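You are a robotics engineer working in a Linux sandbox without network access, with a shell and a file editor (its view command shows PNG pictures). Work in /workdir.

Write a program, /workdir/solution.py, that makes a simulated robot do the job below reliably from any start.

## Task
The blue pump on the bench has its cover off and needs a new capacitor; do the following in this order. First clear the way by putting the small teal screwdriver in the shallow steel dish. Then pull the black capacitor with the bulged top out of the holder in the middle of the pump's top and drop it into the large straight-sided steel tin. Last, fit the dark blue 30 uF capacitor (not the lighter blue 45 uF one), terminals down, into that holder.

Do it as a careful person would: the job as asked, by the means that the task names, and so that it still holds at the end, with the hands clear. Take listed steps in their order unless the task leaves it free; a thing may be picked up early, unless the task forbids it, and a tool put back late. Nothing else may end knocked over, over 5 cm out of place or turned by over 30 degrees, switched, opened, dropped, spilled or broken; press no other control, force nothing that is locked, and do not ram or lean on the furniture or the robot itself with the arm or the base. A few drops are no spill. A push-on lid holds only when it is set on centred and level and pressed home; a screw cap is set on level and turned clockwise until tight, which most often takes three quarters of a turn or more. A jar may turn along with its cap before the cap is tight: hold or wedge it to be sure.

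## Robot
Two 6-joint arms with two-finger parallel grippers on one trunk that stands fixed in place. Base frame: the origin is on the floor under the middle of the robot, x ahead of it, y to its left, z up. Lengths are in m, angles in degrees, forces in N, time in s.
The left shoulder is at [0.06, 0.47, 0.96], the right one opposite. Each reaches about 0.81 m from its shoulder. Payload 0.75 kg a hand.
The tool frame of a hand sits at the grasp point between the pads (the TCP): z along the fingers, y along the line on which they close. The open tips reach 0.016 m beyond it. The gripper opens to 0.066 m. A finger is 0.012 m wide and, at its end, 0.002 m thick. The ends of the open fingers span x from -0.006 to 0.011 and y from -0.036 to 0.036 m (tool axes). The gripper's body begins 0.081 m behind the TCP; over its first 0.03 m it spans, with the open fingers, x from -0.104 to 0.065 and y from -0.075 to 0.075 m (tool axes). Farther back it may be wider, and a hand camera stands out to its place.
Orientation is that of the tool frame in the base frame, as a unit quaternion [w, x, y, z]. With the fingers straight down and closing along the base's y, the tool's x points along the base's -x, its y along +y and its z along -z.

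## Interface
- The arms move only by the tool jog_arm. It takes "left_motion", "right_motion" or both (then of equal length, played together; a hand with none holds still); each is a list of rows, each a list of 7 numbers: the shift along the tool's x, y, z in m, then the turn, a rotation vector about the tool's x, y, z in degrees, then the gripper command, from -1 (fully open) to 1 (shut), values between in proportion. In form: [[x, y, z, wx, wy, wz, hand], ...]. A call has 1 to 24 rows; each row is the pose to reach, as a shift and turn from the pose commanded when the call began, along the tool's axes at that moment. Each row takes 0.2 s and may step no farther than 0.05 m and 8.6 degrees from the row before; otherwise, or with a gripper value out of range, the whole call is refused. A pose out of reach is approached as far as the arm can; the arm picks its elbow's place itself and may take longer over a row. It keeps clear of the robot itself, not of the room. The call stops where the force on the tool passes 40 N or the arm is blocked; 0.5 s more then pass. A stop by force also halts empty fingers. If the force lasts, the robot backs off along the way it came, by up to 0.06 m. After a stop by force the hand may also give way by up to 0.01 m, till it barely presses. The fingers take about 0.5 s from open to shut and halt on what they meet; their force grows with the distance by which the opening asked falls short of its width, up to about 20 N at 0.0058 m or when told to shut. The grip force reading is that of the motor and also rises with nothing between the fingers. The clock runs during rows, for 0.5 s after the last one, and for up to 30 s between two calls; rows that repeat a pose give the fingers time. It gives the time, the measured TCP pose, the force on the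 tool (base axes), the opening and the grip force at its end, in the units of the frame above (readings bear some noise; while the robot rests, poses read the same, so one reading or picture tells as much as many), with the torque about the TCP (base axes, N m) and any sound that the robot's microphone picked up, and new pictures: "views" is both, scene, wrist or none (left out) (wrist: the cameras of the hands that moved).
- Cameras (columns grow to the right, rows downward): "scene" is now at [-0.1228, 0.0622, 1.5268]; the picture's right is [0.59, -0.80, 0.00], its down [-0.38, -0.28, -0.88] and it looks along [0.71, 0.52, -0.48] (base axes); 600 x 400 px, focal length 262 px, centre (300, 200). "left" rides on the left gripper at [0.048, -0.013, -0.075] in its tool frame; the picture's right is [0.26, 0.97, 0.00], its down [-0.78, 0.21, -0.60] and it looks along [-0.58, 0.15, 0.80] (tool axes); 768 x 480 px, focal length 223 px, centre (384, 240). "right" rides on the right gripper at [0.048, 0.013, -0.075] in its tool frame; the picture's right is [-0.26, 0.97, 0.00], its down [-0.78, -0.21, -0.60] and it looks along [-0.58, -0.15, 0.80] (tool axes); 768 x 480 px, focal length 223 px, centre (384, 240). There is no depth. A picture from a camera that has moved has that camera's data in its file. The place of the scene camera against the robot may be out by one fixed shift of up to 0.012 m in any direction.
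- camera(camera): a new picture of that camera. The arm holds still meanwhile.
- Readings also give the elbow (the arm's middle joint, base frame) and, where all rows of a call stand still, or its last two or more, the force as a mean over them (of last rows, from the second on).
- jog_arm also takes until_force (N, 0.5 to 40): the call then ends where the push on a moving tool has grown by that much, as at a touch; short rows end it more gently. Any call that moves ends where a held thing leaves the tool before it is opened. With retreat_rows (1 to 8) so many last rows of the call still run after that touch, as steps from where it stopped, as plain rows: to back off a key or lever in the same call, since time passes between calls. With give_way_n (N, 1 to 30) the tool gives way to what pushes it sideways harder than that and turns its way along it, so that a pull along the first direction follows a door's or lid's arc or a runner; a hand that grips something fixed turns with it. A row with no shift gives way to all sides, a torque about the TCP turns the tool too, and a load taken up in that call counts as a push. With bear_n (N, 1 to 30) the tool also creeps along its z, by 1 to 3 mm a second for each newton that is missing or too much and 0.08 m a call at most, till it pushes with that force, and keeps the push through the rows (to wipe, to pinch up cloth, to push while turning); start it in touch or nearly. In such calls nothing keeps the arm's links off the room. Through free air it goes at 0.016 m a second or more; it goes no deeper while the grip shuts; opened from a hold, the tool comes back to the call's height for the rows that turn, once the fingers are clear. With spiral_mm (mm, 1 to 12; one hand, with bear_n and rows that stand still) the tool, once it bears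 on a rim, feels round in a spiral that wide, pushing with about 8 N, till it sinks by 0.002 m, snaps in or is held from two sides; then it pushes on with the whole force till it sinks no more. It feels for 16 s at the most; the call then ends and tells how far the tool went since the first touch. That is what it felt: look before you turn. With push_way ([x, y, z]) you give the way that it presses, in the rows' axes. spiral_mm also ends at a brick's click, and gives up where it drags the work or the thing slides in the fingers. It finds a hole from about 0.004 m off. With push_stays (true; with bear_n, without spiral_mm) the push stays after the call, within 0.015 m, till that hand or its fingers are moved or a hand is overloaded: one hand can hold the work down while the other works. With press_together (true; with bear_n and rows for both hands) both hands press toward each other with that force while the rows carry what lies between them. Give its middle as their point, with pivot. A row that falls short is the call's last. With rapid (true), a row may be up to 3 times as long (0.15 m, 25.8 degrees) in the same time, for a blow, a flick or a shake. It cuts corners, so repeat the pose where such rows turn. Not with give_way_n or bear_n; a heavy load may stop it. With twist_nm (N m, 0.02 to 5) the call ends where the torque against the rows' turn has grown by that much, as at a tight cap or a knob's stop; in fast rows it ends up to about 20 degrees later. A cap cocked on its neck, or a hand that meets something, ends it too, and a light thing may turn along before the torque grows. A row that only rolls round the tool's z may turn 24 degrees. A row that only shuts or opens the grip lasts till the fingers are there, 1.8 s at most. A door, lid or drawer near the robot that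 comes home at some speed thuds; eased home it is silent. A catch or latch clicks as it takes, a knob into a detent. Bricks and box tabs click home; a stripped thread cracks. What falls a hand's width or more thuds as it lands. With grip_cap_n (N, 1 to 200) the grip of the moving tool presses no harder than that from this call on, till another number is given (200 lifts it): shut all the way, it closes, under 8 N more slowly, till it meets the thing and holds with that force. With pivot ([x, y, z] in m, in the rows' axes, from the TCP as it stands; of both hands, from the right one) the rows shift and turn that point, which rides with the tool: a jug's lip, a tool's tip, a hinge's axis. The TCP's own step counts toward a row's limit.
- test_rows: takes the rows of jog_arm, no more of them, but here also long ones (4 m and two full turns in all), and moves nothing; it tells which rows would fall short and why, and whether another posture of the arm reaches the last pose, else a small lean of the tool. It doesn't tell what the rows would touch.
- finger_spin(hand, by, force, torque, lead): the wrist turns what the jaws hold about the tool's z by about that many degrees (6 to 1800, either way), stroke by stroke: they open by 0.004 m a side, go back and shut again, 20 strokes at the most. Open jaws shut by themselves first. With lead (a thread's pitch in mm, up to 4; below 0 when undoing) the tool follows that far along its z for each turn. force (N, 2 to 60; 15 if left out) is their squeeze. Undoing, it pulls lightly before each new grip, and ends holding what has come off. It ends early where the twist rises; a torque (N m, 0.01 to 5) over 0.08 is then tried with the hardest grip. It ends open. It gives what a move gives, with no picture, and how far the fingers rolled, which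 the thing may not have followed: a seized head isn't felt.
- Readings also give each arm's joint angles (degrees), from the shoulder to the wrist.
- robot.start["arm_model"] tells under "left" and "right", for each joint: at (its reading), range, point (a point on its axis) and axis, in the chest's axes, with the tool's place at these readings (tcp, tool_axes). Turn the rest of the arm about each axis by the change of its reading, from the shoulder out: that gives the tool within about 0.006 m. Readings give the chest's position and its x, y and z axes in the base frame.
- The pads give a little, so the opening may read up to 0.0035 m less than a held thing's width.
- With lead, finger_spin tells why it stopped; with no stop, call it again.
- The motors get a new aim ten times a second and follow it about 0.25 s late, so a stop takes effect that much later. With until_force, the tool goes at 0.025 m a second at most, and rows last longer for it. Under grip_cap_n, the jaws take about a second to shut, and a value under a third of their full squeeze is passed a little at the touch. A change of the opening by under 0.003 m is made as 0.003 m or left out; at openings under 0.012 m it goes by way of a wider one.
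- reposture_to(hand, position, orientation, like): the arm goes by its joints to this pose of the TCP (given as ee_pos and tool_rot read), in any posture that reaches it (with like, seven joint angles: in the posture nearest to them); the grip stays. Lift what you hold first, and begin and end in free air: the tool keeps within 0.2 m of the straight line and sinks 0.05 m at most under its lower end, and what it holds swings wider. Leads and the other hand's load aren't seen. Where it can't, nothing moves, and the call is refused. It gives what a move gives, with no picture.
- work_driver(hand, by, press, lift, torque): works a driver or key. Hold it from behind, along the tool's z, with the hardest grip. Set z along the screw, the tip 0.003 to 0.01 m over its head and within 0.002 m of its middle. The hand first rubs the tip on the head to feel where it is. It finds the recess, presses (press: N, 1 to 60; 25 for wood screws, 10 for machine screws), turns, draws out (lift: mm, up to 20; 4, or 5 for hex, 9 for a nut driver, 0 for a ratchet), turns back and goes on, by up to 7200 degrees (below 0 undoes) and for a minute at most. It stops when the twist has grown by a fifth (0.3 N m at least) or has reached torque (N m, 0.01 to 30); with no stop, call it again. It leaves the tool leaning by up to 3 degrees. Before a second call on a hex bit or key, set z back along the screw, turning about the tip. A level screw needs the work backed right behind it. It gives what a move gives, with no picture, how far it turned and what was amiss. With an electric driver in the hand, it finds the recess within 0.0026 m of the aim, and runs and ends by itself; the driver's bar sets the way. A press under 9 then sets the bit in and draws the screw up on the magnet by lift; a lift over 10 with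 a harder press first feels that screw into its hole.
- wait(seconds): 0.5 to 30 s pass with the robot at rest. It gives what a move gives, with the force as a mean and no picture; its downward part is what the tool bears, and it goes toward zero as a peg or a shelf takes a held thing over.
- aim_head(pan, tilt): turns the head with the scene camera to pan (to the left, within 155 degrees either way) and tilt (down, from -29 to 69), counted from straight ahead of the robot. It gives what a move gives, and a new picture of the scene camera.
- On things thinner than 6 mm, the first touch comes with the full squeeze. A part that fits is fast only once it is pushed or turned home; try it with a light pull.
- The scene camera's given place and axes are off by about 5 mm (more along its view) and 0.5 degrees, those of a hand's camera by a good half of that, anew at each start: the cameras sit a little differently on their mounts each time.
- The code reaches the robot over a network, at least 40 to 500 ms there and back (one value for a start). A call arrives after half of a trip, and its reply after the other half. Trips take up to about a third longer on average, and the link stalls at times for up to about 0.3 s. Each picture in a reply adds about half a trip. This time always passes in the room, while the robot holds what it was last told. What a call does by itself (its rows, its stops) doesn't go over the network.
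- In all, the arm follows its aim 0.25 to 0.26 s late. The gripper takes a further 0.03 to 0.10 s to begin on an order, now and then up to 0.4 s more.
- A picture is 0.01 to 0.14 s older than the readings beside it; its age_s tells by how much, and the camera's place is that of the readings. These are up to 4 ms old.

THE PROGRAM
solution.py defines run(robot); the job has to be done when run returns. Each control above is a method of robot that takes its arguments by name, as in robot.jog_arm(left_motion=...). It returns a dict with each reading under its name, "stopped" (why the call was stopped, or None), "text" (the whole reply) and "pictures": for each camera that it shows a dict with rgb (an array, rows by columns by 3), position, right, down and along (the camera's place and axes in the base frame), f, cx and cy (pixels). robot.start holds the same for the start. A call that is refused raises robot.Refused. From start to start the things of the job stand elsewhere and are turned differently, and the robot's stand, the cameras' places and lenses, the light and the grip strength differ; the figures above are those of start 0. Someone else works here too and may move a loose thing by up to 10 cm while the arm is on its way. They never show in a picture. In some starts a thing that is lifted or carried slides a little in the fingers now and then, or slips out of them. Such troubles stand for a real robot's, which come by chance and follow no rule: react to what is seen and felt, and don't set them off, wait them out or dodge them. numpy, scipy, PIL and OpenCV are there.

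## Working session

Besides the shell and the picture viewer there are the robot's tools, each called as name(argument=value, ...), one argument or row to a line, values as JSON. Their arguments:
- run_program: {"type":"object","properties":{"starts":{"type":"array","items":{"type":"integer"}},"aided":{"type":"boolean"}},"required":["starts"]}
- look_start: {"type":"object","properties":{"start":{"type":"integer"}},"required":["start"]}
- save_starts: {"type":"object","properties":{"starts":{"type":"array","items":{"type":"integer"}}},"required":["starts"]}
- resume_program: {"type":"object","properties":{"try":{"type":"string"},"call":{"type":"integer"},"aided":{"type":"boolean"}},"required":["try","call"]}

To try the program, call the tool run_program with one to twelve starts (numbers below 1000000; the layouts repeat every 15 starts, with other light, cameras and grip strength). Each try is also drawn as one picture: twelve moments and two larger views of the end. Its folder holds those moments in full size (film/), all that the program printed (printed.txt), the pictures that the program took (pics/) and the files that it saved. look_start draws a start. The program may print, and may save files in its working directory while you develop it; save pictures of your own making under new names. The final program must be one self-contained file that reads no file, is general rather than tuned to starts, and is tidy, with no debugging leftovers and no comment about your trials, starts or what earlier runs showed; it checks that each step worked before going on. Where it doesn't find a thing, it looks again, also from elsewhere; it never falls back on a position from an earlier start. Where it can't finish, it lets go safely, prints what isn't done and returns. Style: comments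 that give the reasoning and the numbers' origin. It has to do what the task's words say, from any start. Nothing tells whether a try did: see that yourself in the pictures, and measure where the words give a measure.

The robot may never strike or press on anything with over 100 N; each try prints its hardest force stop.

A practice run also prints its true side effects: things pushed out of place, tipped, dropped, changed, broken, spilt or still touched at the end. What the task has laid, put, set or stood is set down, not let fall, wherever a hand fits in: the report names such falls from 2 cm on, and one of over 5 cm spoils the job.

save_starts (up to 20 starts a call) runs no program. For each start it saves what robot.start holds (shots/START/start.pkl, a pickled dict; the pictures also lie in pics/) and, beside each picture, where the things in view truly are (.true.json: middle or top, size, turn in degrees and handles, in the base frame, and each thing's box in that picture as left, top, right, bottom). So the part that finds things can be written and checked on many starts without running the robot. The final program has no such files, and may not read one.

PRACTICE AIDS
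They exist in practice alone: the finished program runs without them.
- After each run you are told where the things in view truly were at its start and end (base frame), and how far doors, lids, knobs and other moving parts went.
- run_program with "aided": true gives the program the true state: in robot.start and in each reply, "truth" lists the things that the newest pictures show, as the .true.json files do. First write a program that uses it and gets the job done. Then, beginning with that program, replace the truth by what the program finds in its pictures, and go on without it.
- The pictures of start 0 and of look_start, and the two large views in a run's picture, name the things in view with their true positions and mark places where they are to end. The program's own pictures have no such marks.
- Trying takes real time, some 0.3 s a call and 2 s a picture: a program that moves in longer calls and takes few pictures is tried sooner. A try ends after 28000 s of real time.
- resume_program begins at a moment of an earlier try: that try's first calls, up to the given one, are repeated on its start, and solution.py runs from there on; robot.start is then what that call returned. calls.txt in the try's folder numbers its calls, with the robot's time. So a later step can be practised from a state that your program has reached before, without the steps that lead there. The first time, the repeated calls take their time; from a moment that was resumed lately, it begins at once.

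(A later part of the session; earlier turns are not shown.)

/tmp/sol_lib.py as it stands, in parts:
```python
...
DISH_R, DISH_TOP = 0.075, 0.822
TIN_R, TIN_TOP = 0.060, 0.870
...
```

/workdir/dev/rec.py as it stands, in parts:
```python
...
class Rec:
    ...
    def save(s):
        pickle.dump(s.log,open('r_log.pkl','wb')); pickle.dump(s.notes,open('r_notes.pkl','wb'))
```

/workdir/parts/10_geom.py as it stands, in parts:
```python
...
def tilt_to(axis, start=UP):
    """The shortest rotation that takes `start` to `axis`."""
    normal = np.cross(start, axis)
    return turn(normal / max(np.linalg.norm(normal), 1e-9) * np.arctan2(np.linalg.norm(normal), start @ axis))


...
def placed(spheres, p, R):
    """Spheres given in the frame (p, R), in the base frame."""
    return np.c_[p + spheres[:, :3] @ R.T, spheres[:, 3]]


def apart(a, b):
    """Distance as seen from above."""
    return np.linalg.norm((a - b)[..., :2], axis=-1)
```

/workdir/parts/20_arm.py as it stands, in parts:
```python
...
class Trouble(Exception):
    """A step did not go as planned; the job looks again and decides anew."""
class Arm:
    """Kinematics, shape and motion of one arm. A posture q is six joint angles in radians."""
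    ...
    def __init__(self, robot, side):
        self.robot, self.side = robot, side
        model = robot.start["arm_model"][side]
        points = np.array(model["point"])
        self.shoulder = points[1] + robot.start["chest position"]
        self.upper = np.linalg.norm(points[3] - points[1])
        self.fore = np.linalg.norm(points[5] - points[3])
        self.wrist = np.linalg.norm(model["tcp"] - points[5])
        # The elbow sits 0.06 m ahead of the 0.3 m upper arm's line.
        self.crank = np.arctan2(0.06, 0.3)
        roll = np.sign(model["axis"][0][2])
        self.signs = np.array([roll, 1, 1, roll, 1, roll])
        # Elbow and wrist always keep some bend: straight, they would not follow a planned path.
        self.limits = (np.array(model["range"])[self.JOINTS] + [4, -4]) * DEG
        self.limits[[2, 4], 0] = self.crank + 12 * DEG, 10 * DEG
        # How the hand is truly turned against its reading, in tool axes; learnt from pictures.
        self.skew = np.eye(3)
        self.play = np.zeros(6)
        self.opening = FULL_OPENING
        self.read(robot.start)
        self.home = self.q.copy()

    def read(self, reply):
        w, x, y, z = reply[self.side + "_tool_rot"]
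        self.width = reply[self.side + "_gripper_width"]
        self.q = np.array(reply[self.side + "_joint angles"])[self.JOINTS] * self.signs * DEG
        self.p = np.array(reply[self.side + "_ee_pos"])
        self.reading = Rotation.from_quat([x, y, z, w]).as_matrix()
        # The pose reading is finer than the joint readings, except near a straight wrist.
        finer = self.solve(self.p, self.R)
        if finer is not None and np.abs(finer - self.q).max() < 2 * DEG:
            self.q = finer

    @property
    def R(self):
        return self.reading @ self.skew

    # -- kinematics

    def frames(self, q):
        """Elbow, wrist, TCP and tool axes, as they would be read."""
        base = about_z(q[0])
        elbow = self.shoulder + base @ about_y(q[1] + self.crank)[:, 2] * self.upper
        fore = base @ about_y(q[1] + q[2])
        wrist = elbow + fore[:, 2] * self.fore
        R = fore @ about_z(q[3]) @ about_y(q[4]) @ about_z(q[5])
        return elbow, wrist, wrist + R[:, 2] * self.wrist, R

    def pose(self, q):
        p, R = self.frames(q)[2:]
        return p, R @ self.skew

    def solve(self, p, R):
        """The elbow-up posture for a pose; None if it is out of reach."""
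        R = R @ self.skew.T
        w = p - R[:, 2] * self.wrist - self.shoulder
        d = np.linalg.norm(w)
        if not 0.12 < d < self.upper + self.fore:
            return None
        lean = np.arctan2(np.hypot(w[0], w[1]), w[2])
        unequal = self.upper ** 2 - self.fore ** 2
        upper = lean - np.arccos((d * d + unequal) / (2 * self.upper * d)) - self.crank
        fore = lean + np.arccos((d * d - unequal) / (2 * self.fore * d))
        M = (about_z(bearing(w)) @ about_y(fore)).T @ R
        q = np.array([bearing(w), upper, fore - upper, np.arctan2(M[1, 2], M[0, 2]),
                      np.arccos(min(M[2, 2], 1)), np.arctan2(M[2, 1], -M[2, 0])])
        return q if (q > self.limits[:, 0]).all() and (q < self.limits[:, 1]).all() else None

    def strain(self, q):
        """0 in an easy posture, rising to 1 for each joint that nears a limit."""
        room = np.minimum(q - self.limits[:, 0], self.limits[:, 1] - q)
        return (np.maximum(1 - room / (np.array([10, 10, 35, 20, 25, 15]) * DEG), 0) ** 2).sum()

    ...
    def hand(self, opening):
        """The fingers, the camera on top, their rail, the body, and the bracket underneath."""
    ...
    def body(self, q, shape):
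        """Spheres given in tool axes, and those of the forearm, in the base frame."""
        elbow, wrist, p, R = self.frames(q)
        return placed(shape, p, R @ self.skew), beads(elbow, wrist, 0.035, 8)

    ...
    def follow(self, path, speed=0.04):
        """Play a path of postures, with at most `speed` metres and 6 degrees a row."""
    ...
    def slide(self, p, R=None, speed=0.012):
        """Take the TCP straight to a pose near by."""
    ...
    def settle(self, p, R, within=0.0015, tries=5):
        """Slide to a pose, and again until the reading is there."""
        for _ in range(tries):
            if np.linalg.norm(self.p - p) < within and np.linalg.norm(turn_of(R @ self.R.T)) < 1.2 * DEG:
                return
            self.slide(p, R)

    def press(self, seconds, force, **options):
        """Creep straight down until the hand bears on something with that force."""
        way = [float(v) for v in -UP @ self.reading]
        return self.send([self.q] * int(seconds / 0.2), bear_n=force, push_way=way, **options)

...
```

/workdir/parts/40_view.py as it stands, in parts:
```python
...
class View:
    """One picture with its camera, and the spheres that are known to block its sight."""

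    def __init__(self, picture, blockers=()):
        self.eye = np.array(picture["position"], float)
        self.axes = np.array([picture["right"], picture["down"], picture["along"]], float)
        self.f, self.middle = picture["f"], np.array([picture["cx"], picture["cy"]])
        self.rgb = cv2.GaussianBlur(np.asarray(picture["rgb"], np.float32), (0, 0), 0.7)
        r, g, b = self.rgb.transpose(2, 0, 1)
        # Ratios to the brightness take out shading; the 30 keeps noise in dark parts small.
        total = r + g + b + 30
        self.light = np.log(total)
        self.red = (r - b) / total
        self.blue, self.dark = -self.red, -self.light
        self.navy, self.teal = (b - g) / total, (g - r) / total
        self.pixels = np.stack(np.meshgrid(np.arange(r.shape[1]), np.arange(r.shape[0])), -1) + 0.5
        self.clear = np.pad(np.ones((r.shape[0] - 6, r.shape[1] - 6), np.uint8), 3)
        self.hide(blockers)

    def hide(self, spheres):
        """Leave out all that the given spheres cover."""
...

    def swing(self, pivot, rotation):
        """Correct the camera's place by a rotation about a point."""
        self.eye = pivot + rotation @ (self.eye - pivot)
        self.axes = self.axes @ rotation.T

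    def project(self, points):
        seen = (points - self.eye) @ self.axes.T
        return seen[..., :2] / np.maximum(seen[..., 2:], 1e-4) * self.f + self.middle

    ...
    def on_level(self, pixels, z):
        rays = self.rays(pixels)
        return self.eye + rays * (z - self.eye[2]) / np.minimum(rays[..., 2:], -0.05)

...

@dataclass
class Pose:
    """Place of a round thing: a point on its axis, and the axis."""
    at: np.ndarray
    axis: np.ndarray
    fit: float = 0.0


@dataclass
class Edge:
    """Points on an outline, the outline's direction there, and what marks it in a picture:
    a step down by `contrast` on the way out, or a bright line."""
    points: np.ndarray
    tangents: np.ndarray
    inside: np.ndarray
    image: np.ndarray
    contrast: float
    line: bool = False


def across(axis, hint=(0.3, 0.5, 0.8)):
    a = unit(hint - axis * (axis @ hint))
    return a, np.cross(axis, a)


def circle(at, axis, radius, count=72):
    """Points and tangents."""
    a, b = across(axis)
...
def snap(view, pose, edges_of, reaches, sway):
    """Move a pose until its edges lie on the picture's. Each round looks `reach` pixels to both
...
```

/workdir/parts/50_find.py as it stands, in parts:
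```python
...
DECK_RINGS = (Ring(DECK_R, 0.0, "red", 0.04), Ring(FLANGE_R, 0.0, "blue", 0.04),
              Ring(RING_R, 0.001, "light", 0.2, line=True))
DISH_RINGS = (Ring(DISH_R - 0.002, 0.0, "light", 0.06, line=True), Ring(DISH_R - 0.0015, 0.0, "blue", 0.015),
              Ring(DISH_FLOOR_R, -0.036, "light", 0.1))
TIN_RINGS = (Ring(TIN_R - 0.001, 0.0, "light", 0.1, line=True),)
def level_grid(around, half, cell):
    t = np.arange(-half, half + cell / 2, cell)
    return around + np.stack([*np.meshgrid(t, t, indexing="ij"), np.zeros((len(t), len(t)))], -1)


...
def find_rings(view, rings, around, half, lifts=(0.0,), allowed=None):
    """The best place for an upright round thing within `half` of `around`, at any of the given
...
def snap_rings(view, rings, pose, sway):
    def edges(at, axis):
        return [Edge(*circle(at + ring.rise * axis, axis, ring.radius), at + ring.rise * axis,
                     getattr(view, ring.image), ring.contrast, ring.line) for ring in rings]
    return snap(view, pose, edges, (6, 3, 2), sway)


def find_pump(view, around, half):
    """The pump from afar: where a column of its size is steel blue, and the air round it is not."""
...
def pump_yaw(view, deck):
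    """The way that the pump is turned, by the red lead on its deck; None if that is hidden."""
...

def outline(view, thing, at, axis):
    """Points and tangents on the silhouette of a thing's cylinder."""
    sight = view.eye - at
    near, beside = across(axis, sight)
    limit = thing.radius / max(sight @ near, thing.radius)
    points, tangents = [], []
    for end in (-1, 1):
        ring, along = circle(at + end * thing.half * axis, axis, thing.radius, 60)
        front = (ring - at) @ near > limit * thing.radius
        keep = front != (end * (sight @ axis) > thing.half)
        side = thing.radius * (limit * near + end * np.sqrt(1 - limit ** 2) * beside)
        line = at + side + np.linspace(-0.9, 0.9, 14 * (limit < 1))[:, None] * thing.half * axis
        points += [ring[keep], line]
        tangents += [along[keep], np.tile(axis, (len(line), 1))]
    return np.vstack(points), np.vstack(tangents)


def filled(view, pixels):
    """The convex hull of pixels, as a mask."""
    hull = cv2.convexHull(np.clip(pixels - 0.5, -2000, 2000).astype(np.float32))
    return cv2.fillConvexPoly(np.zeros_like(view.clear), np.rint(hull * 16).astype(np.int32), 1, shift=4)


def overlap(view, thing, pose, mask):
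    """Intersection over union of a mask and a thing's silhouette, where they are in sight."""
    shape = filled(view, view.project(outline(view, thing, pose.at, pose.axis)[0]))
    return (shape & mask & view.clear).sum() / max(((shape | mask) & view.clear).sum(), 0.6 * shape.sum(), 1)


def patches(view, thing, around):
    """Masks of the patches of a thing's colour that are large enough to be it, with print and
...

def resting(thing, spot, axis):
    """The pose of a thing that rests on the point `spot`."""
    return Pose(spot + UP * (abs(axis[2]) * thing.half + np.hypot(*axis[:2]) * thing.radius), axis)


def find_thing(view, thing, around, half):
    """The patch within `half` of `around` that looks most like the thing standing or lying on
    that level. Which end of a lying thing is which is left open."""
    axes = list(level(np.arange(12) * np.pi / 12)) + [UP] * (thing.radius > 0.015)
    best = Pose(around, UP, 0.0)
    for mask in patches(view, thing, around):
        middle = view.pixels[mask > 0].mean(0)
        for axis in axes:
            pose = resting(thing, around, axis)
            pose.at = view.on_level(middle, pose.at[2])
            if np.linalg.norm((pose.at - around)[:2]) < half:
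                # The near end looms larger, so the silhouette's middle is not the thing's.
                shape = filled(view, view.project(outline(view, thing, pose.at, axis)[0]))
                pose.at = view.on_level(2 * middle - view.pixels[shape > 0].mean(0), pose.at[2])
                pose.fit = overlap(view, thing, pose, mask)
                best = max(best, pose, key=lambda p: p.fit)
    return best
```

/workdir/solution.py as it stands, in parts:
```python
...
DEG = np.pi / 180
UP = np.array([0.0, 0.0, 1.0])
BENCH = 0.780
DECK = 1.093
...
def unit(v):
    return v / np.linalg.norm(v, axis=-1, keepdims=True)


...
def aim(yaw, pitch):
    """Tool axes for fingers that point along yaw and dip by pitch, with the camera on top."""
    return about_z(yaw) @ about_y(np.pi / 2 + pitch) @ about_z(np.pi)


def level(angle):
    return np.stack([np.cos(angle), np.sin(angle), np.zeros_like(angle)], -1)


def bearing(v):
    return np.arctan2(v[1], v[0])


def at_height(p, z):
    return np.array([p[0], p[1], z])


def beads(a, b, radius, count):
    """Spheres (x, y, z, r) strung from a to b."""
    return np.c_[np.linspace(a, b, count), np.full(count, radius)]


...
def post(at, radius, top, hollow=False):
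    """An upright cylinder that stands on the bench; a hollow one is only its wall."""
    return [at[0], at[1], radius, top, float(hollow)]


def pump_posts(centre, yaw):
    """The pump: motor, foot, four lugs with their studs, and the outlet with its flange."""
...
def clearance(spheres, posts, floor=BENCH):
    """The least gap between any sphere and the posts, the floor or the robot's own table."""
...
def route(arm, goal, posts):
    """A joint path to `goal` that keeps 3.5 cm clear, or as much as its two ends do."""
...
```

```bash
cd /workdir; python3 - <<'E'
s=open('parts/20_arm.py').read()
s=s.replace('''        # How the hand is truly turned against its reading, in tool axes; learnt from pictures.
        self.skew = np.eye(3)
''','''        # How the hand is truly turned (in tool axes) and raised against its reading. Both change
        # with the posture and are learnt anew from each picture of a level thing of known height.
        self.skew, self.rise = np.eye(3), np.zeros(3)
''')
s=s.replace('''        self.p = np.array(reply[self.side + "_ee_pos"])
        self.reading = Rotation.from_quat([x, y, z, w]).as_matrix()
''','''        self.read_p = np.array(reply[self.side + "_ee_pos"])
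        self.read_R = Rotation.from_quat([x, y, z, w]).as_matrix()
''')
s=s.replace('''    @property
    def R(self):
        return self.reading @ self.skew
''','''    @property
    def p(self):
        return self.read_p + self.rise

    @property
    def R(self):
        return self.read_R @ self.skew
''')
s=s.replace("        return p, R @ self.skew\n","        return p + self.rise, R @ self.skew\n")
s=s.replace("w = p - R[:, 2] * self.wrist - self.shoulder","w = p - self.rise - R[:, 2] * self.wrist - self.shoulder")
s=s.replace("placed(shape, p, R @ self.skew)","placed(shape, p + self.rise, R @ self.skew)")
s=s.replace("-UP @ self.reading","-UP @ self.read_R")
open('parts/20_arm.py','w').write(s)
s=open('parts/40_view.py').read()
s=s.replace('''    def swing(self, pivot, rotation):
        """Correct the camera's place by a rotation about a point."""
        self.eye = pivot + rotation @ (self.eye - pivot)
        self.axes = self.axes @ rotation.T
''','''    def ride(self, p, R):
        """Put a camera whose place is given in a hand's tool frame where that hand is."""
        eye, axes = self.mount
        self.eye, self.axes = p + R @ eye, axes @ R.T
''')
s=s.replace('''    def __init__(self, picture, blockers=()):
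        self.eye = np.array(picture["position"], float)
        self.axes = np.array([picture["right"], picture["down"], picture["along"]], float)
''','''    def __init__(self, picture, blockers=(), arm=None):
        self.eye = np.array(picture["position"], float)
        self.axes = np.array([picture["right"], picture["down"], picture["along"]], float)
        if arm:
            self.mount = (self.eye - arm.read_p) @ arm.read_R, self.axes @ arm.read_R
            self.ride(arm.p, arm.R)
''')
open('parts/40_view.py','w').write(s)
s=open('parts/50_find.py').read()
i=s.index('@dataclass\nclass Thing'); j=s.index('def outline')
s=s[:i]+'''@dataclass
class Thing:
    """A loose thing. Its coloured part is a cylinder; its pose is that cylinder's middle, with
    the axis toward a capacitor's top or the screwdriver's blade."""
    name: str
    radius: float
    half: float
    colour: callable
    image: str
    contrast: float
    blade: float = 0.0
    pose: Pose = None

    def spheres(self, at, axis):
        end = (self.half - self.radius) * axis
        body = beads(at - end, at + end, self.radius, 5)
        if not self.blade:
            return body
        return np.vstack([body, beads(at + end, at + (self.half + self.blade) * axis, 0.0025, 8)[2:]])

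    def resting(self, spot, axis):
        """Its pose when it rests on the level of `spot`, with its middle right above that."""
        spheres = self.spheres(np.zeros(3), axis)
        return Pose(spot - UP * (spheres[:, 2] - spheres[:, 3]).min(), axis)


'''+s[j:]
i=s.index('def resting(thing'); j=s.index('def find_thing')
s=s[:i]+s[j:]
i=s.index('def find_thing')
s=s[:i]+'''def find_thing(view, thing, around, half):
    """Poses, best first, in which the thing would look like a patch within `half` of `around`
    if it stood or lay on that level. Which end of a lying thing is which is left open."""
    lying = list(level(np.arange(36) * np.pi / 36))
    found = []
    for mask in patches(view, thing, around):
        middle = view.pixels[mask > 0].mean(0)
        if apart(view.on_level(middle, around[2] + thing.radius), around) > half:
            continue
        for axes in [lying] + [[UP]] * (not thing.blade):
            poses = [thing.resting(around, axis) for axis in axes]
            for pose in poses:
                pose.at = view.on_level(middle, pose.at[2])
                # The near end looms larger, so the silhouette's middle is not the thing's.
                shape = filled(view, view.project(outline(view, thing, pose.at, pose.axis)[0]))
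                pose.at = view.on_level(2 * middle - view.pixels[shape > 0].mean(0), pose.at[2])
                pose.fit = overlap(view, thing, pose, mask)
            found.append(max(poses, key=lambda pose: pose.fit))
    return sorted(found, key=lambda pose: -pose.fit)


def snap_thing(view, thing, pose, sway, reaches=(10, 6, 3, 2)):
    def edges(at, axis):
        return [Edge(*outline(view, thing, at, axis), at, getattr(view, thing.image), thing.contrast)]
    return snap(view, pose, edges, reaches, sway)


def blade_way(view, thing, pose):
    """The axis of a lying screwdriver, turned to the blade: the handle narrows toward it, so
    its area lies nearer to the butt than its ends do."""
    points = view.on_level(view.pixels[thing.colour(view) & (view.clear > 0)], pose.at[2]) - pose.at
    along = points @ pose.axis
    along = along[(np.abs(along) < 1.4 * thing.half) & (np.abs(points @ np.cross(UP, pose.axis)) < 2 * thing.radius)]
    return pose.axis * np.copysign(1, ((along - along.mean()) ** 3).sum())
'''
open('parts/50_find.py','w').write(s)
E
cat > parts/60_moves.py <<'E'


# ---------------------------------------------------------------- choosing how to hold

YAWS = np.arange(-180, 180, 7.5) * DEG


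@dataclass(eq=False)
class Grip:
    """How a thing sits in a hand: its middle and its axis in tool axes."""
    arm: Arm
    at: np.ndarray
    axis: np.ndarray

    def __post_init__(self):
        # The hand's pitch, and the small roll, at which the thing is upright.
        self.pitch = np.arctan2(-self.axis[2], self.axis[0])
        self.roll = tilt_to(unit(self.axis * [1, 0, 1]), self.axis)


def grips_for(thing, arm):
    """The ways to take a thing. A capacitor is held 28 mm above its middle, which keeps the
    fingers over the pump's studs; the thin handle by the very tips, as they meet what it lies on."""
    pitches = np.arange(-180, 180, 4) * DEG
    axes = np.c_[np.cos(pitches), 0 * pitches, -np.sin(pitches)]
    return [Grip(arm, np.array([0.002, 0, 0.011]) if thing.blade else [0.002, 0, 0] - 0.028 * axis, axis)
            for axis in axes]


@dataclass(eq=False)
class Site:
    """A place where a thing is taken or put. Each of `ways` is (yaw of the hand, lean of the
    thing from upright, cost); `drops` are the heights it may be let go from; `lift` is how far
    it has to rise straight up to come free."""
    spot: np.ndarray
    ways: list
    lift: float = 0.03
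    drops: tuple = (0.0,)
    centred: bool = False

    def tcp(self, thing, grip, R):
        axis = R @ grip.axis
        at = thing.resting(self.spot, axis).at
        return at - R @ grip.at - self.centred * thing.blade / 2 * axis * [1, 1, 0]


def upright():
    return [(yaw, 0.0, 0.0) for yaw in YAWS]


def lying(headings, twists=(0,), tilts=(0,)):
    """The fingers may close up to `twists` off square, and the thing be `tilts` off level."""
    return [(heading + (twist + 90 - 90 * way) * DEG, (90 * way + tilt) * DEG, (twist / 30) ** 2 + (tilt / 20) ** 2)
            for heading in headings for way in (1, -1) for twist in twists for tilt in tilts]


@dataclass
class Move:
    cost: float
    grip: Grip = None
    site: Site = None
    R: np.ndarray = None
    drop: float = 0.0


def stand_off(R, distance):
    """From a hand's goal to where it waits: back along the fingers, and a little higher."""
    return distance * (0.25 * UP - R[:, 2])


def best_move(thing, grip, site, room, opening, near=None):
    """The cheapest way for a hand with this grip to be at a site: far from the joints' limits
    and from all posts, pitched about 45 degrees, and if `near` is given, close to that posture."""
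    arm, options = grip.arm, []
    for yaw, lean, cost in site.ways:
        pitch = (grip.pitch + lean) % (2 * np.pi)
        if not 22 * DEG < pitch < 150 * DEG:
            continue
        R = aim(yaw, pitch) @ grip.roll
        if apart(site.spot - arm.wrist * R[:, 2], arm.shoulder) > 0.64:
            continue
        p = site.tcp(thing, grip, R)
        for drop in site.drops:
            postures = []
            for offset in (0, site.lift * UP, stand_off(R, FAR)):
                postures.append(arm.solve(p + drop * UP + offset, R))
                if postures[-1] is None or np.abs(postures[-1] - postures[0]).max() > 80 * DEG:
                    break
            else:
                total = cost + 20 * drop + max(map(arm.strain, postures)) + 0.4 * (pitch - 45 * DEG) ** 2
                total += 0.1 * postures[0][3] ** 2
                if near is not None:
                    total += 0.6 * np.linalg.norm((postures[0] - near) * SWEEP)
                options.append((total, R, drop, postures[0]))
    # The very tips are left out: they are meant to touch.
    shape = arm.hand(opening)
    shape = np.vstack([shape[shape[:, 2] < 0], thing.spheres(grip.at, grip.axis)[5:] * [1, 1, 1, 0.2]])
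    best = Move(np.inf)
    for total, R, drop, q in sorted(options, key=lambda option: option[0]):
        if total >= best.cost:
            break
        gap = room.clearance(arm, q, shape)
        total += 2 * max(1 - gap / 0.016, 0) ** 2
        if gap > 0.002 and total < best.cost:
            best = Move(total, grip, site, R, drop)
    return best
E
cat > parts/70_job.py <<'E'


# ---------------------------------------------------------------- the job

FAR, NEAR = 0.10, 0.045


@dataclass(eq=False)
class Vessel:
    name: str
    rings: tuple
    radius: float
    top: float
    floor: float
    at: np.ndarray = None


class Job:
    def __init__(self, robot):
        self.robot = robot
        self.arms = [Arm(robot, "left"), Arm(robot, "right")]
        self.driver = Thing("screwdriver", 0.0068, 0.0245, teal, "teal", 0.06, blade=0.040)
        self.old = Thing("bulged capacitor", 0.0205, 0.045, black, "dark", 0.25)
        self.new = Thing("30 uF capacitor", 0.020, 0.0425, navy, "navy", 0.08)
        self.dish = Vessel("dish", DISH_RINGS, DISH_R, DISH_TOP, DISH_FLOOR)
        self.tin = Vessel("tin", TIN_RINGS, TIN_R, TIN_TOP, TIN_FLOOR)
        self.deck = self.yaw = None
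        self.held = self.grip = None
        self.head = robot.start["pictures"]["scene"]

    # -- what is where

    def room(self, without=None):
        posts, sites = pump_posts(self.deck, self.yaw or 0.0), [self.deck]
        for vessel in (self.dish, self.tin):
            if vessel.at is not None:
                posts += [post(vessel.at, vessel.radius, vessel.top, hollow=True),
                          post(vessel.at, vessel.radius, vessel.floor - 0.004)]
                sites.append(vessel.at)
        for thing in (self.driver, self.old, self.new):
            if thing.pose and thing is not self.held and thing is not without:
                posts += [post(s, s[3], s[2] + s[3]) for s in thing.spheres(thing.pose.at, thing.pose.axis)]
                sites.append(thing.pose.at)
        return Room(posts, sites)

    def shape(self, arm):
        if self.held and self.grip.arm is arm:
            return np.vstack([arm.hand(arm.width), self.held.spheres(self.grip.at, self.grip.axis)])
        return arm.hand(max(arm.width, arm.opening))

    def head_view(self, target):
        way = target - self.head["position"]
        tilt = np.arctan2(-way[2], np.hypot(*way[:2]))
        reply = self.robot.aim_head(pan=float(np.clip(bearing(way) / DEG, -150, 150)), tilt=float(min(tilt / DEG, 68)))
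        blockers = []
        for arm in self.arms:
            arm.read(reply)
            blockers += [*arm.body(arm.q, self.shape(arm)), beads(arm.shoulder, arm.frames(arm.q)[0], 0.04, 8)]
        return View(reply["pictures"]["scene"], np.vstack(blockers))

    def hand_view(self, arm):
        fingers = arm.fingers(arm.width, 9) + [0, 0, 0, 0.003]
        picture = self.robot.camera(camera=arm.side)["pictures"][arm.side]
        return View(picture, placed(fingers, arm.p, arm.R), arm)

    def learn(self, arm, view, pose, height, axis=None):
        """A thing that is known to be upright and at a known height tells how the hand is off.
        Returns its place as seen with that correction."""
        rotation = np.eye(3) if axis is None else tilt_to(UP, axis)
        at = arm.p + rotation @ (pose.at - arm.p)
        arm.skew = arm.read_R.T @ rotation @ arm.R
        arm.rise = arm.rise + (height - at[2]) * UP
        view.ride(arm.p, arm.R)
        return at_height(at, height)

    def see_deck(self, arm, view, half=0.04):
        rough = find_rings(view, DECK_RINGS, self.deck, half, LIFTS)
        if self.in_holder(self.old):
            view.hide(beads(rough.at + 0.01 * UP, rough.at + 0.027 * UP, 0.022, 3))
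        deck = snap_rings(view, DECK_RINGS, rough, 2 * DEG)
        self.note("deck", rough.fit, deck.fit, deck.at, deck.axis)
        if rough.fit < 0.2 or deck.fit < 0.4:
            raise Trouble("the pump's top is not seen")
        shift = self.learn(arm, view, deck, DECK, deck.axis) - self.deck
        for thing in (self.driver, self.old, self.new):
            if thing.pose and self.on_pump(thing):
                thing.pose.at = thing.pose.at + shift
        self.deck = self.deck + shift

    def on_pump(self, thing):
        return thing is not self.held and thing.pose is not None and thing.pose.at[2] > 1.0

    def in_holder(self, thing):
        return self.on_pump(thing) and thing.pose.axis[2] > 0.9 and apart(thing.pose.at, self.deck) < 0.01

    def see_vessel(self, arm, view, vessel):
        other = self.tin if vessel is self.dish else self.dish
        rough = find_rings(view, vessel.rings, vessel.at, 0.13, LIFTS, lambda at: apart(at, other.at) > 0.1)
        fine = snap_rings(view, vessel.rings, rough, 0.5 * DEG)
        self.note(vessel.name, rough.fit, fine.fit, fine.at)
        if rough.fit < 0.25 or fine.fit < 0.45:
            raise Trouble(f"the {vessel.name} is not seen")
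        vessel.at = self.learn(arm, view, fine, vessel.top)

    def see_thing(self, arm, thing, half):
        view = self.hand_view(arm)
        if self.on_pump(thing):
            self.see_deck(arm, view)
            if self.in_holder(thing):
                return
        spot = at_height(thing.pose.at, self.level_at(thing.pose.at))
        poses = find_thing(view, thing, spot, half)[:3]
        if not thing.blade:
            poses = sorted((snap_thing(view, thing, pose, 2 * DEG) for pose in poses), key=lambda pose: -pose.fit)
        self.note(thing.name, [(p.fit, p.at, p.axis) for p in poses])
        if not poses or poses[0].fit < 0.5:
            raise Trouble(f"the {thing.name} is not seen")
        pose = poses[0]
        if thing.blade:
            thing.pose = Pose(pose.at, blade_way(view, thing, pose))
        elif pose.axis[2] > 0.7:
            thing.pose = Pose(self.learn(arm, view, pose, spot[2] + thing.half, pose.axis), UP)
        else:
            thing.pose = Pose(self.learn(arm, view, pose, spot[2] + thing.radius), unit(pose.axis * [1, 1, 0]))

    def level_at(self, at):
        if at[2] > 1.0:
            return DECK
        return next((v.floor for v in (self.dish, self.tin) if apart(at, v.at) < v.radius), BENCH)

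    def see_load(self, view):
        thing, arm = self.held, self.grip.arm
        pose = Pose(arm.p + arm.R @ self.grip.at, arm.R @ self.grip.axis)
        if not thing.blade:
            pose = snap_thing(view, thing, pose, 3 * DEG)
            self.note("load", pose.fit, (pose.at - arm.p) @ arm.R, pose.axis @ arm.R)
            if pose.fit > 0.5 and thing is self.new:
                self.grip = Grip(arm, (pose.at - arm.p) @ arm.R, pose.axis @ arm.R)
        view.hide(thing.spheres(pose.at, pose.axis) + [0, 0, 0, 0.003])

    def note(self, *a):
        pass

    def survey(self):
        start = View(self.head)
        self.deck = find_pump(start, np.array([0.5, 0, 0]), 1.1).at
        view = self.head_view(self.deck - 0.25 * UP)
        self.survey_bench(view)
        arm = min(self.arms, key=lambda arm: apart(arm.shoulder, self.deck))
        self.old.pose = self.old.resting(self.deck - HOLDER_DEPTH * UP, UP)
        for turn_by in (0.25, -0.25, 0.5):
            self.overlook(arm, self.deck, turn_by)
            view = self.hand_view(arm)
            self.see_deck(arm, view, 0.12)
            self.yaw = pump_yaw(view, Pose(self.deck, UP))
            poses = find_thing(view, self.driver, self.deck, 0.09)
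            if self.yaw is not None and poses and poses[0].fit > 0.5:
                self.driver.pose = Pose(poses[0].at, blade_way(view, self.driver, poses[0]))
                return
        raise Trouble("the screwdriver is not seen on the pump")

    def survey_bench(self, view):
        def reachable(at):
            return np.minimum(*(apart(at, arm.shoulder) for arm in self.arms)) < 0.8

        for vessel in (self.dish, self.tin):
            pose = find_rings(view, vessel.rings, at_height(self.deck, vessel.top), 0.6, (-0.01, 0, 0.01), reachable)
            self.note("survey", vessel.name, pose.fit, pose.at)
            vessel.at = at_height(pose.at, vessel.top)
        poses = [p for p in find_thing(view, self.new, at_height(self.deck, BENCH), 0.7) if reachable(p.at)]
        self.note("survey", [(p.fit, p.at, p.axis) for p in poses])
        self.new.pose = next(p for p in poses if p.axis[2] > 0.5)

    # -- getting about

    def travel(self, arm, q):
        if q is None:
            raise Trouble("a pose is out of reach")
        for other in self.arms:
            if other is not arm:
                self.park(other)
        arm.follow(route(arm, q, self.room(), self.shape(arm)))

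    def park(self, arm):
        if np.abs(arm.q - arm.home)[:3].max() > 6 * DEG:
            arm.follow(route(arm, np.r_[arm.home[:3], 0, 70 * DEG, arm.q[5]], self.room(), self.shape(arm)))

    def overlook(self, arm, target, turn_by):
        for pitch in np.arange(42, 15, -4) * DEG:
            R = aim(bearing(target - arm.shoulder) + turn_by, pitch)
            q = arm.solve(target - 0.10 * R[:, 2] + 0.08 * UP, R)
            if q is not None and arm.strain(q) < 0.6:
                break
        self.travel(arm, q)

    # -- planning

    def site_of(self, thing, pose):
        spot = at_height(pose.at, 2 * pose.at[2] - thing.resting(pose.at, pose.axis).at[2])
        if pose.axis[2] > 0.7:
            return Site(spot, upright(), HOLDER_DEPTH + 0.012 if pose.at[2] > 1.0 else 0.03)
        twists = np.arange(-40, 41, 5) if thing.blade else (0,)
        return Site(spot, lying([bearing(pose.axis)], twists), 0.02)

    def goal_of(self, thing):
        if thing is self.driver:
            return Site(at_height(self.dish.at, DISH_FLOOR), lying(YAWS, tilts=(-20, -10, 0, 10, 20)), centred=True)
        if thing is self.old:
            ways = [(yaw, lean * DEG, abs(lean) / 60) for yaw in YAWS for lean in (0, -15, 15, -45, 45, -90, 90, 180)]
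            return Site(at_height(self.tin.at, TIN_FLOOR), ways, drops=(0.015, 0.03, 0.05, 0.10))
        return Site(self.deck - HOLDER_DEPTH * UP, upright(), HOLDER_DEPTH + 0.012)

    def opening(self, thing):
        return 2 * thing.radius + 0.021

    def plan(self, thing):
        """The next grasp and where it is to lead: the goal if one grip serves both places, else
        a free spot on the bench from which one does."""
        known = {}
        free, full = self.room(without=thing), self.room()

        def move(grip, site, taking):
            if (grip, site, taking) not in known:
                near = grip.arm.q if self.held or site is source else None
                known[grip, site, taking] = best_move(thing, grip, site, full if site is source else free,
                                                      self.opening(thing) - 0.01 * (not taking), near)
            return known[grip, site, taking]

        def leg(grips, start, end):
            best = np.inf, None, None
            for grip in grips:
                take = Move(0.0, grip) if start is None else move(grip, start, True)
                if take.cost < best[0]:
                    put = move(grip, end, False)
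                    best = min(best, (take.cost + put.cost, take, put), key=lambda option: option[0])
            return best

        grips = [grip for arm in self.arms for grip in grips_for(thing, arm)]
        source, first = (None, [self.grip]) if self.held else (self.site_of(thing, thing.pose), grips)
        goal = self.goal_of(thing)
        cost, take, put = leg(first, source, goal)
        if cost > RELAY:
            for spot in self.free_spots():
                for axis in level(np.arange(12) * 30 * DEG) if thing.blade else [UP]:
                    site = self.site_of(thing, thing.resting(spot, axis))
                    rest = Site(spot, lying([bearing(axis)], tilts=(-20, -10, 0, 10, 20)) if thing.blade else upright())
                    there = leg(first, source, rest)
                    if there[0] + RELAY < cost:
                        onward = there[0] + leg(grips, site, goal)[0] + RELAY
                        if onward < cost:
                            cost, take, put = onward, there[1], there[2]
        if np.isinf(cost):
            raise Trouble(f"no way is found to move the {thing.name}")
        self.note("plan", cost, take.cost, put.cost, take.grip.arm.side, take.grip.pitch / DEG, put.site is goal, put.site.spot, put.drop)
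        return take, put, put.site is goal

    def free_spots(self):
        middle = at_height((self.deck + self.dish.at) / 2, BENCH)
        grid = level_grid(middle, 0.2, 0.04).reshape(-1, 3)
        room = self.room()
        room.floor = 0.0
        ahead = level(self.yaw)
        return [at for at in grid if room.gap(np.r_[at + 0.02 * UP, 0.06][None]) > 0 and apart(at, self.dish.at) > 0.1
                and apart(at, self.tin.at) > 0.1 and (self.dish.at - at) @ ahead < 0.04 and (at - self.deck) @ ahead < 0]

    # -- taking and putting

    def fetch(self, thing):
        looked = None
        for _ in range(4):
            take = self.plan(thing)[0]
            arm, grip, R = take.grip.arm, take.grip, take.R
            if arm is looked:
                break
            arm.opening = self.opening(thing)
            self.travel(arm, arm.solve(thing.pose.at - R @ grip.at + stand_off(R, FAR), R))
            self.see_thing(arm, thing, 0.14)
            looked = arm
        self.travel(arm, arm.solve(thing.pose.at - R @ grip.at + stand_off(R, NEAR), R))
        for distance in (NEAR, 0.012):
            before = thing.pose
            arm.settle(thing.pose.at - R @ grip.at + stand_off(R, distance), R, 0.003)
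            before = Pose(thing.pose.at, thing.pose.axis)
            self.see_thing(arm, thing, 0.05)
            if apart(thing.pose.at, before.at) > 0.015 or thing.pose.axis @ before.axis < 0.9:
                raise Trouble(f"the {thing.name} has moved")
        arm.settle(thing.pose.at - R @ grip.at, R)
        arm.grip(0.0)
        if abs(arm.width + 0.0015 - 2 * thing.radius) > 0.004:
            arm.grip(self.opening(thing))
            raise Trouble(f"the fingers missed the {thing.name}")
        self.held, self.grip = thing, grip
        arm.slide(arm.p + take.site.lift * UP)

    def carry(self, thing):
        arm = self.grip.arm
        self.see_load(self.hand_view(arm))
        vessel = self.dish if thing is self.driver else self.tin if thing is self.old else None
        _, put, last = self.plan(thing)
        if last:
            R = put.R
            self.travel(arm, arm.solve(put.site.tcp(thing, self.grip, R) + (put.drop + put.site.lift) * UP + stand_off(R, 0.07), R))
            view = self.hand_view(arm)
            self.see_load(view)
            if vessel:
                self.see_vessel(arm, view, vessel)
            else:
                self.see_deck(arm, view)
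            _, put, last = self.plan(thing)
        R = put.R
        self.travel(arm, arm.solve(put.site.tcp(thing, self.grip, R) + (put.drop + put.site.lift) * UP, R))
        if not last:
            arm.settle(put.site.tcp(thing, self.grip, R) + 0.02 * UP, R, 0.003)
            arm.press(3, 2)
        elif vessel:
            view = self.hand_view(arm)
            self.see_load(view)
            self.see_vessel(arm, view, vessel)
            p = self.goal_of(thing).tcp(thing, self.grip, R) + put.drop * UP
            arm.settle(p + 0.01 * UP * (vessel is self.dish), R, 0.003)
            if vessel is self.dish:
                arm.press(2, 2)
        else:
            self.insert(arm, R)
        thing.pose = Pose(arm.p + arm.R @ self.grip.at, arm.R @ self.grip.axis)
        self.hand_view(arm)
        arm.grip(self.opening(thing) - 0.008)
        self.held = self.grip = None
        arm.slide(arm.p + stand_off(arm.R, NEAR) + 0.01 * UP)
        self.hand_view(arm)
        if not last:
            thing.pose = thing.resting(at_height(thing.pose.at, BENCH), UP if not thing.blade else unit(thing.pose.axis * [1, 1, 0]))
        return last

    def insert(self, arm, R):
        yaw = bearing(R[:, 2])
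        for height in (0.012, 0.006, 0.006):
            view = self.hand_view(arm)
            self.see_load(view)
            self.see_deck(arm, view)
            R = aim(yaw, self.grip.pitch) @ self.grip.roll
            p = self.goal_of(self.new).tcp(self.new, self.grip, R) + (HOLDER_DEPTH + height) * UP
            self.note("insert", arm.p - p)
            arm.settle(p, R, 0.001)
        self.hand_view(arm)
        arm.press(4.8, 3)

    def deliver(self, thing):
        for _ in range(3):
            self.fetch(thing)
            if self.carry(thing):
                return


LIFTS = np.arange(-0.03, 0.031, 0.0075)
RELAY = 2.5


def run(robot):
    job = Job(robot)
    job.survey()
    for thing in (job.driver, job.old, job.new):
        job.deliver(thing)
    for arm in job.arms:
        job.park(arm)
E
cat > dev/tail.py <<'E'


import sys, time
sys.path.insert(0,'/workdir')
from dev.rec import Rec
np.set_printoptions(precision=4,suppress=True,linewidth=220)
_run=run
def run(robot):
    robot=Rec(robot); f=open('trace.txt','w')
    def note(self,*a): print(len(robot.log)-1,*['%.2f'%x if isinstance(x,float) else x for x in a],file=f,flush=True)
    Job.note=note
    try: _run(robot)
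    finally: robot.save(); print('cpu %.0f'%time.process_time(),file=f,flush=True)
E
cat > dev/mk.sh <<'E'
cd /workdir; cat parts/*.py dev/tail.py > solution.py; python3 -m pyflakes solution.py 2>/dev/null; python3 -c "import solution"
E
sh dev/mk.sh
```

```text
(no output)
```

run_program(
  starts=[5],
  aided=true,
)

```text
start 5: the program crashed; ended at 42 s after 22 calls; force stops 0; side effects: small screwdriver is still touched; picture: runs/009_start5/film.png
truly, at the start (base frame, m): small screwdriver middle [0.321, 0.775, 1.1], turned -135.0 degrees; nut dish middle [0.344, 0.594, 0.801], turned -47.0 degrees; bulged capacitor middle [0.318, 0.841, 1.094], turned 175.0 degrees; scrap tin middle [0.522, 0.502, 0.825], turned -53.0 degrees; new dark blue thirty microfarad capacitor middle [0.503, 0.655, 0.822], turned 116.0 degrees; blue submersible pump middle [0.292, 0.87, 0.947], turned 135.0 degrees; blue pump cord middle [0.226, 1.003, 0.897]; blue pump plug middle [0.005, 1.065, 0.95], turned 135.0 degrees
truly, at the end (base frame, m): small screwdriver middle [0.316, 0.776, 1.103], turned -143.0 degrees; nut dish middle [0.344, 0.594, 0.801], turned -47.0 degrees; bulged capacitor middle [0.318, 0.841, 1.094], turned 175.0 degrees; scrap tin middle [0.522, 0.502, 0.825], turned -53.0 degrees; new dark blue thirty microfarad capacitor middle [0.503, 0.655, 0.822], turned 116.0 degrees; blue submersible pump middle [0.292, 0.87, 0.947], turned 135.0 degrees; blue pump cord middle [0.226, 1.003, 0.897]; new blue forty-five microfarad capacitor middle [0.601, 0.813, 0.822], turned 45.0 degrees; grey used capacitor middle [0.665, 0.75, 0.822], turned 45.0 degrees
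Traceback (most recent call last):
  File "solution.py", line 1186, in run
    try: _run(robot)
         ~~~~^^^^^^^
  File "solution.py", line 1172, in run
    job.deliver(thing)
    ~~~~~~~~~~~^^^^^^^
  File "solution.py", line 1160, in deliver
    if self.carry(thing):
       ~~~~~~~~~~^^^^^^^
  File "solution.py", line 1111, in carry
    self.travel(arm, arm.solve(put.site.tcp(thing, self.grip, R) + (put.drop + put.site.lift) * UP + stand_off(R, 0.07), R))
    ~~~~~~~~~~~^^^^^^^^^^^^^^^^^^^^^^^^^^^^^^^^^^^^^^^^^^^^^^^^^^^^^^^^^^^^^^^^^^^^^^^^^^^^^^^^^^^^^^^^^^^^^^^^^^^^^^^^^^^^^
  File "solution.py", line 991, in travel
    arm.follow(route(arm, q, self.room(), self.shape(arm)))
               ~~~~~^^^^^^^^^^^^^^^^^^^^^^^^^^^^^^^^^^^^^^
  File "solution.py", line 334, in route
    raise Trouble("there is no free way for the arm")
<run_path>.Trouble: there is no free way for the arm
```

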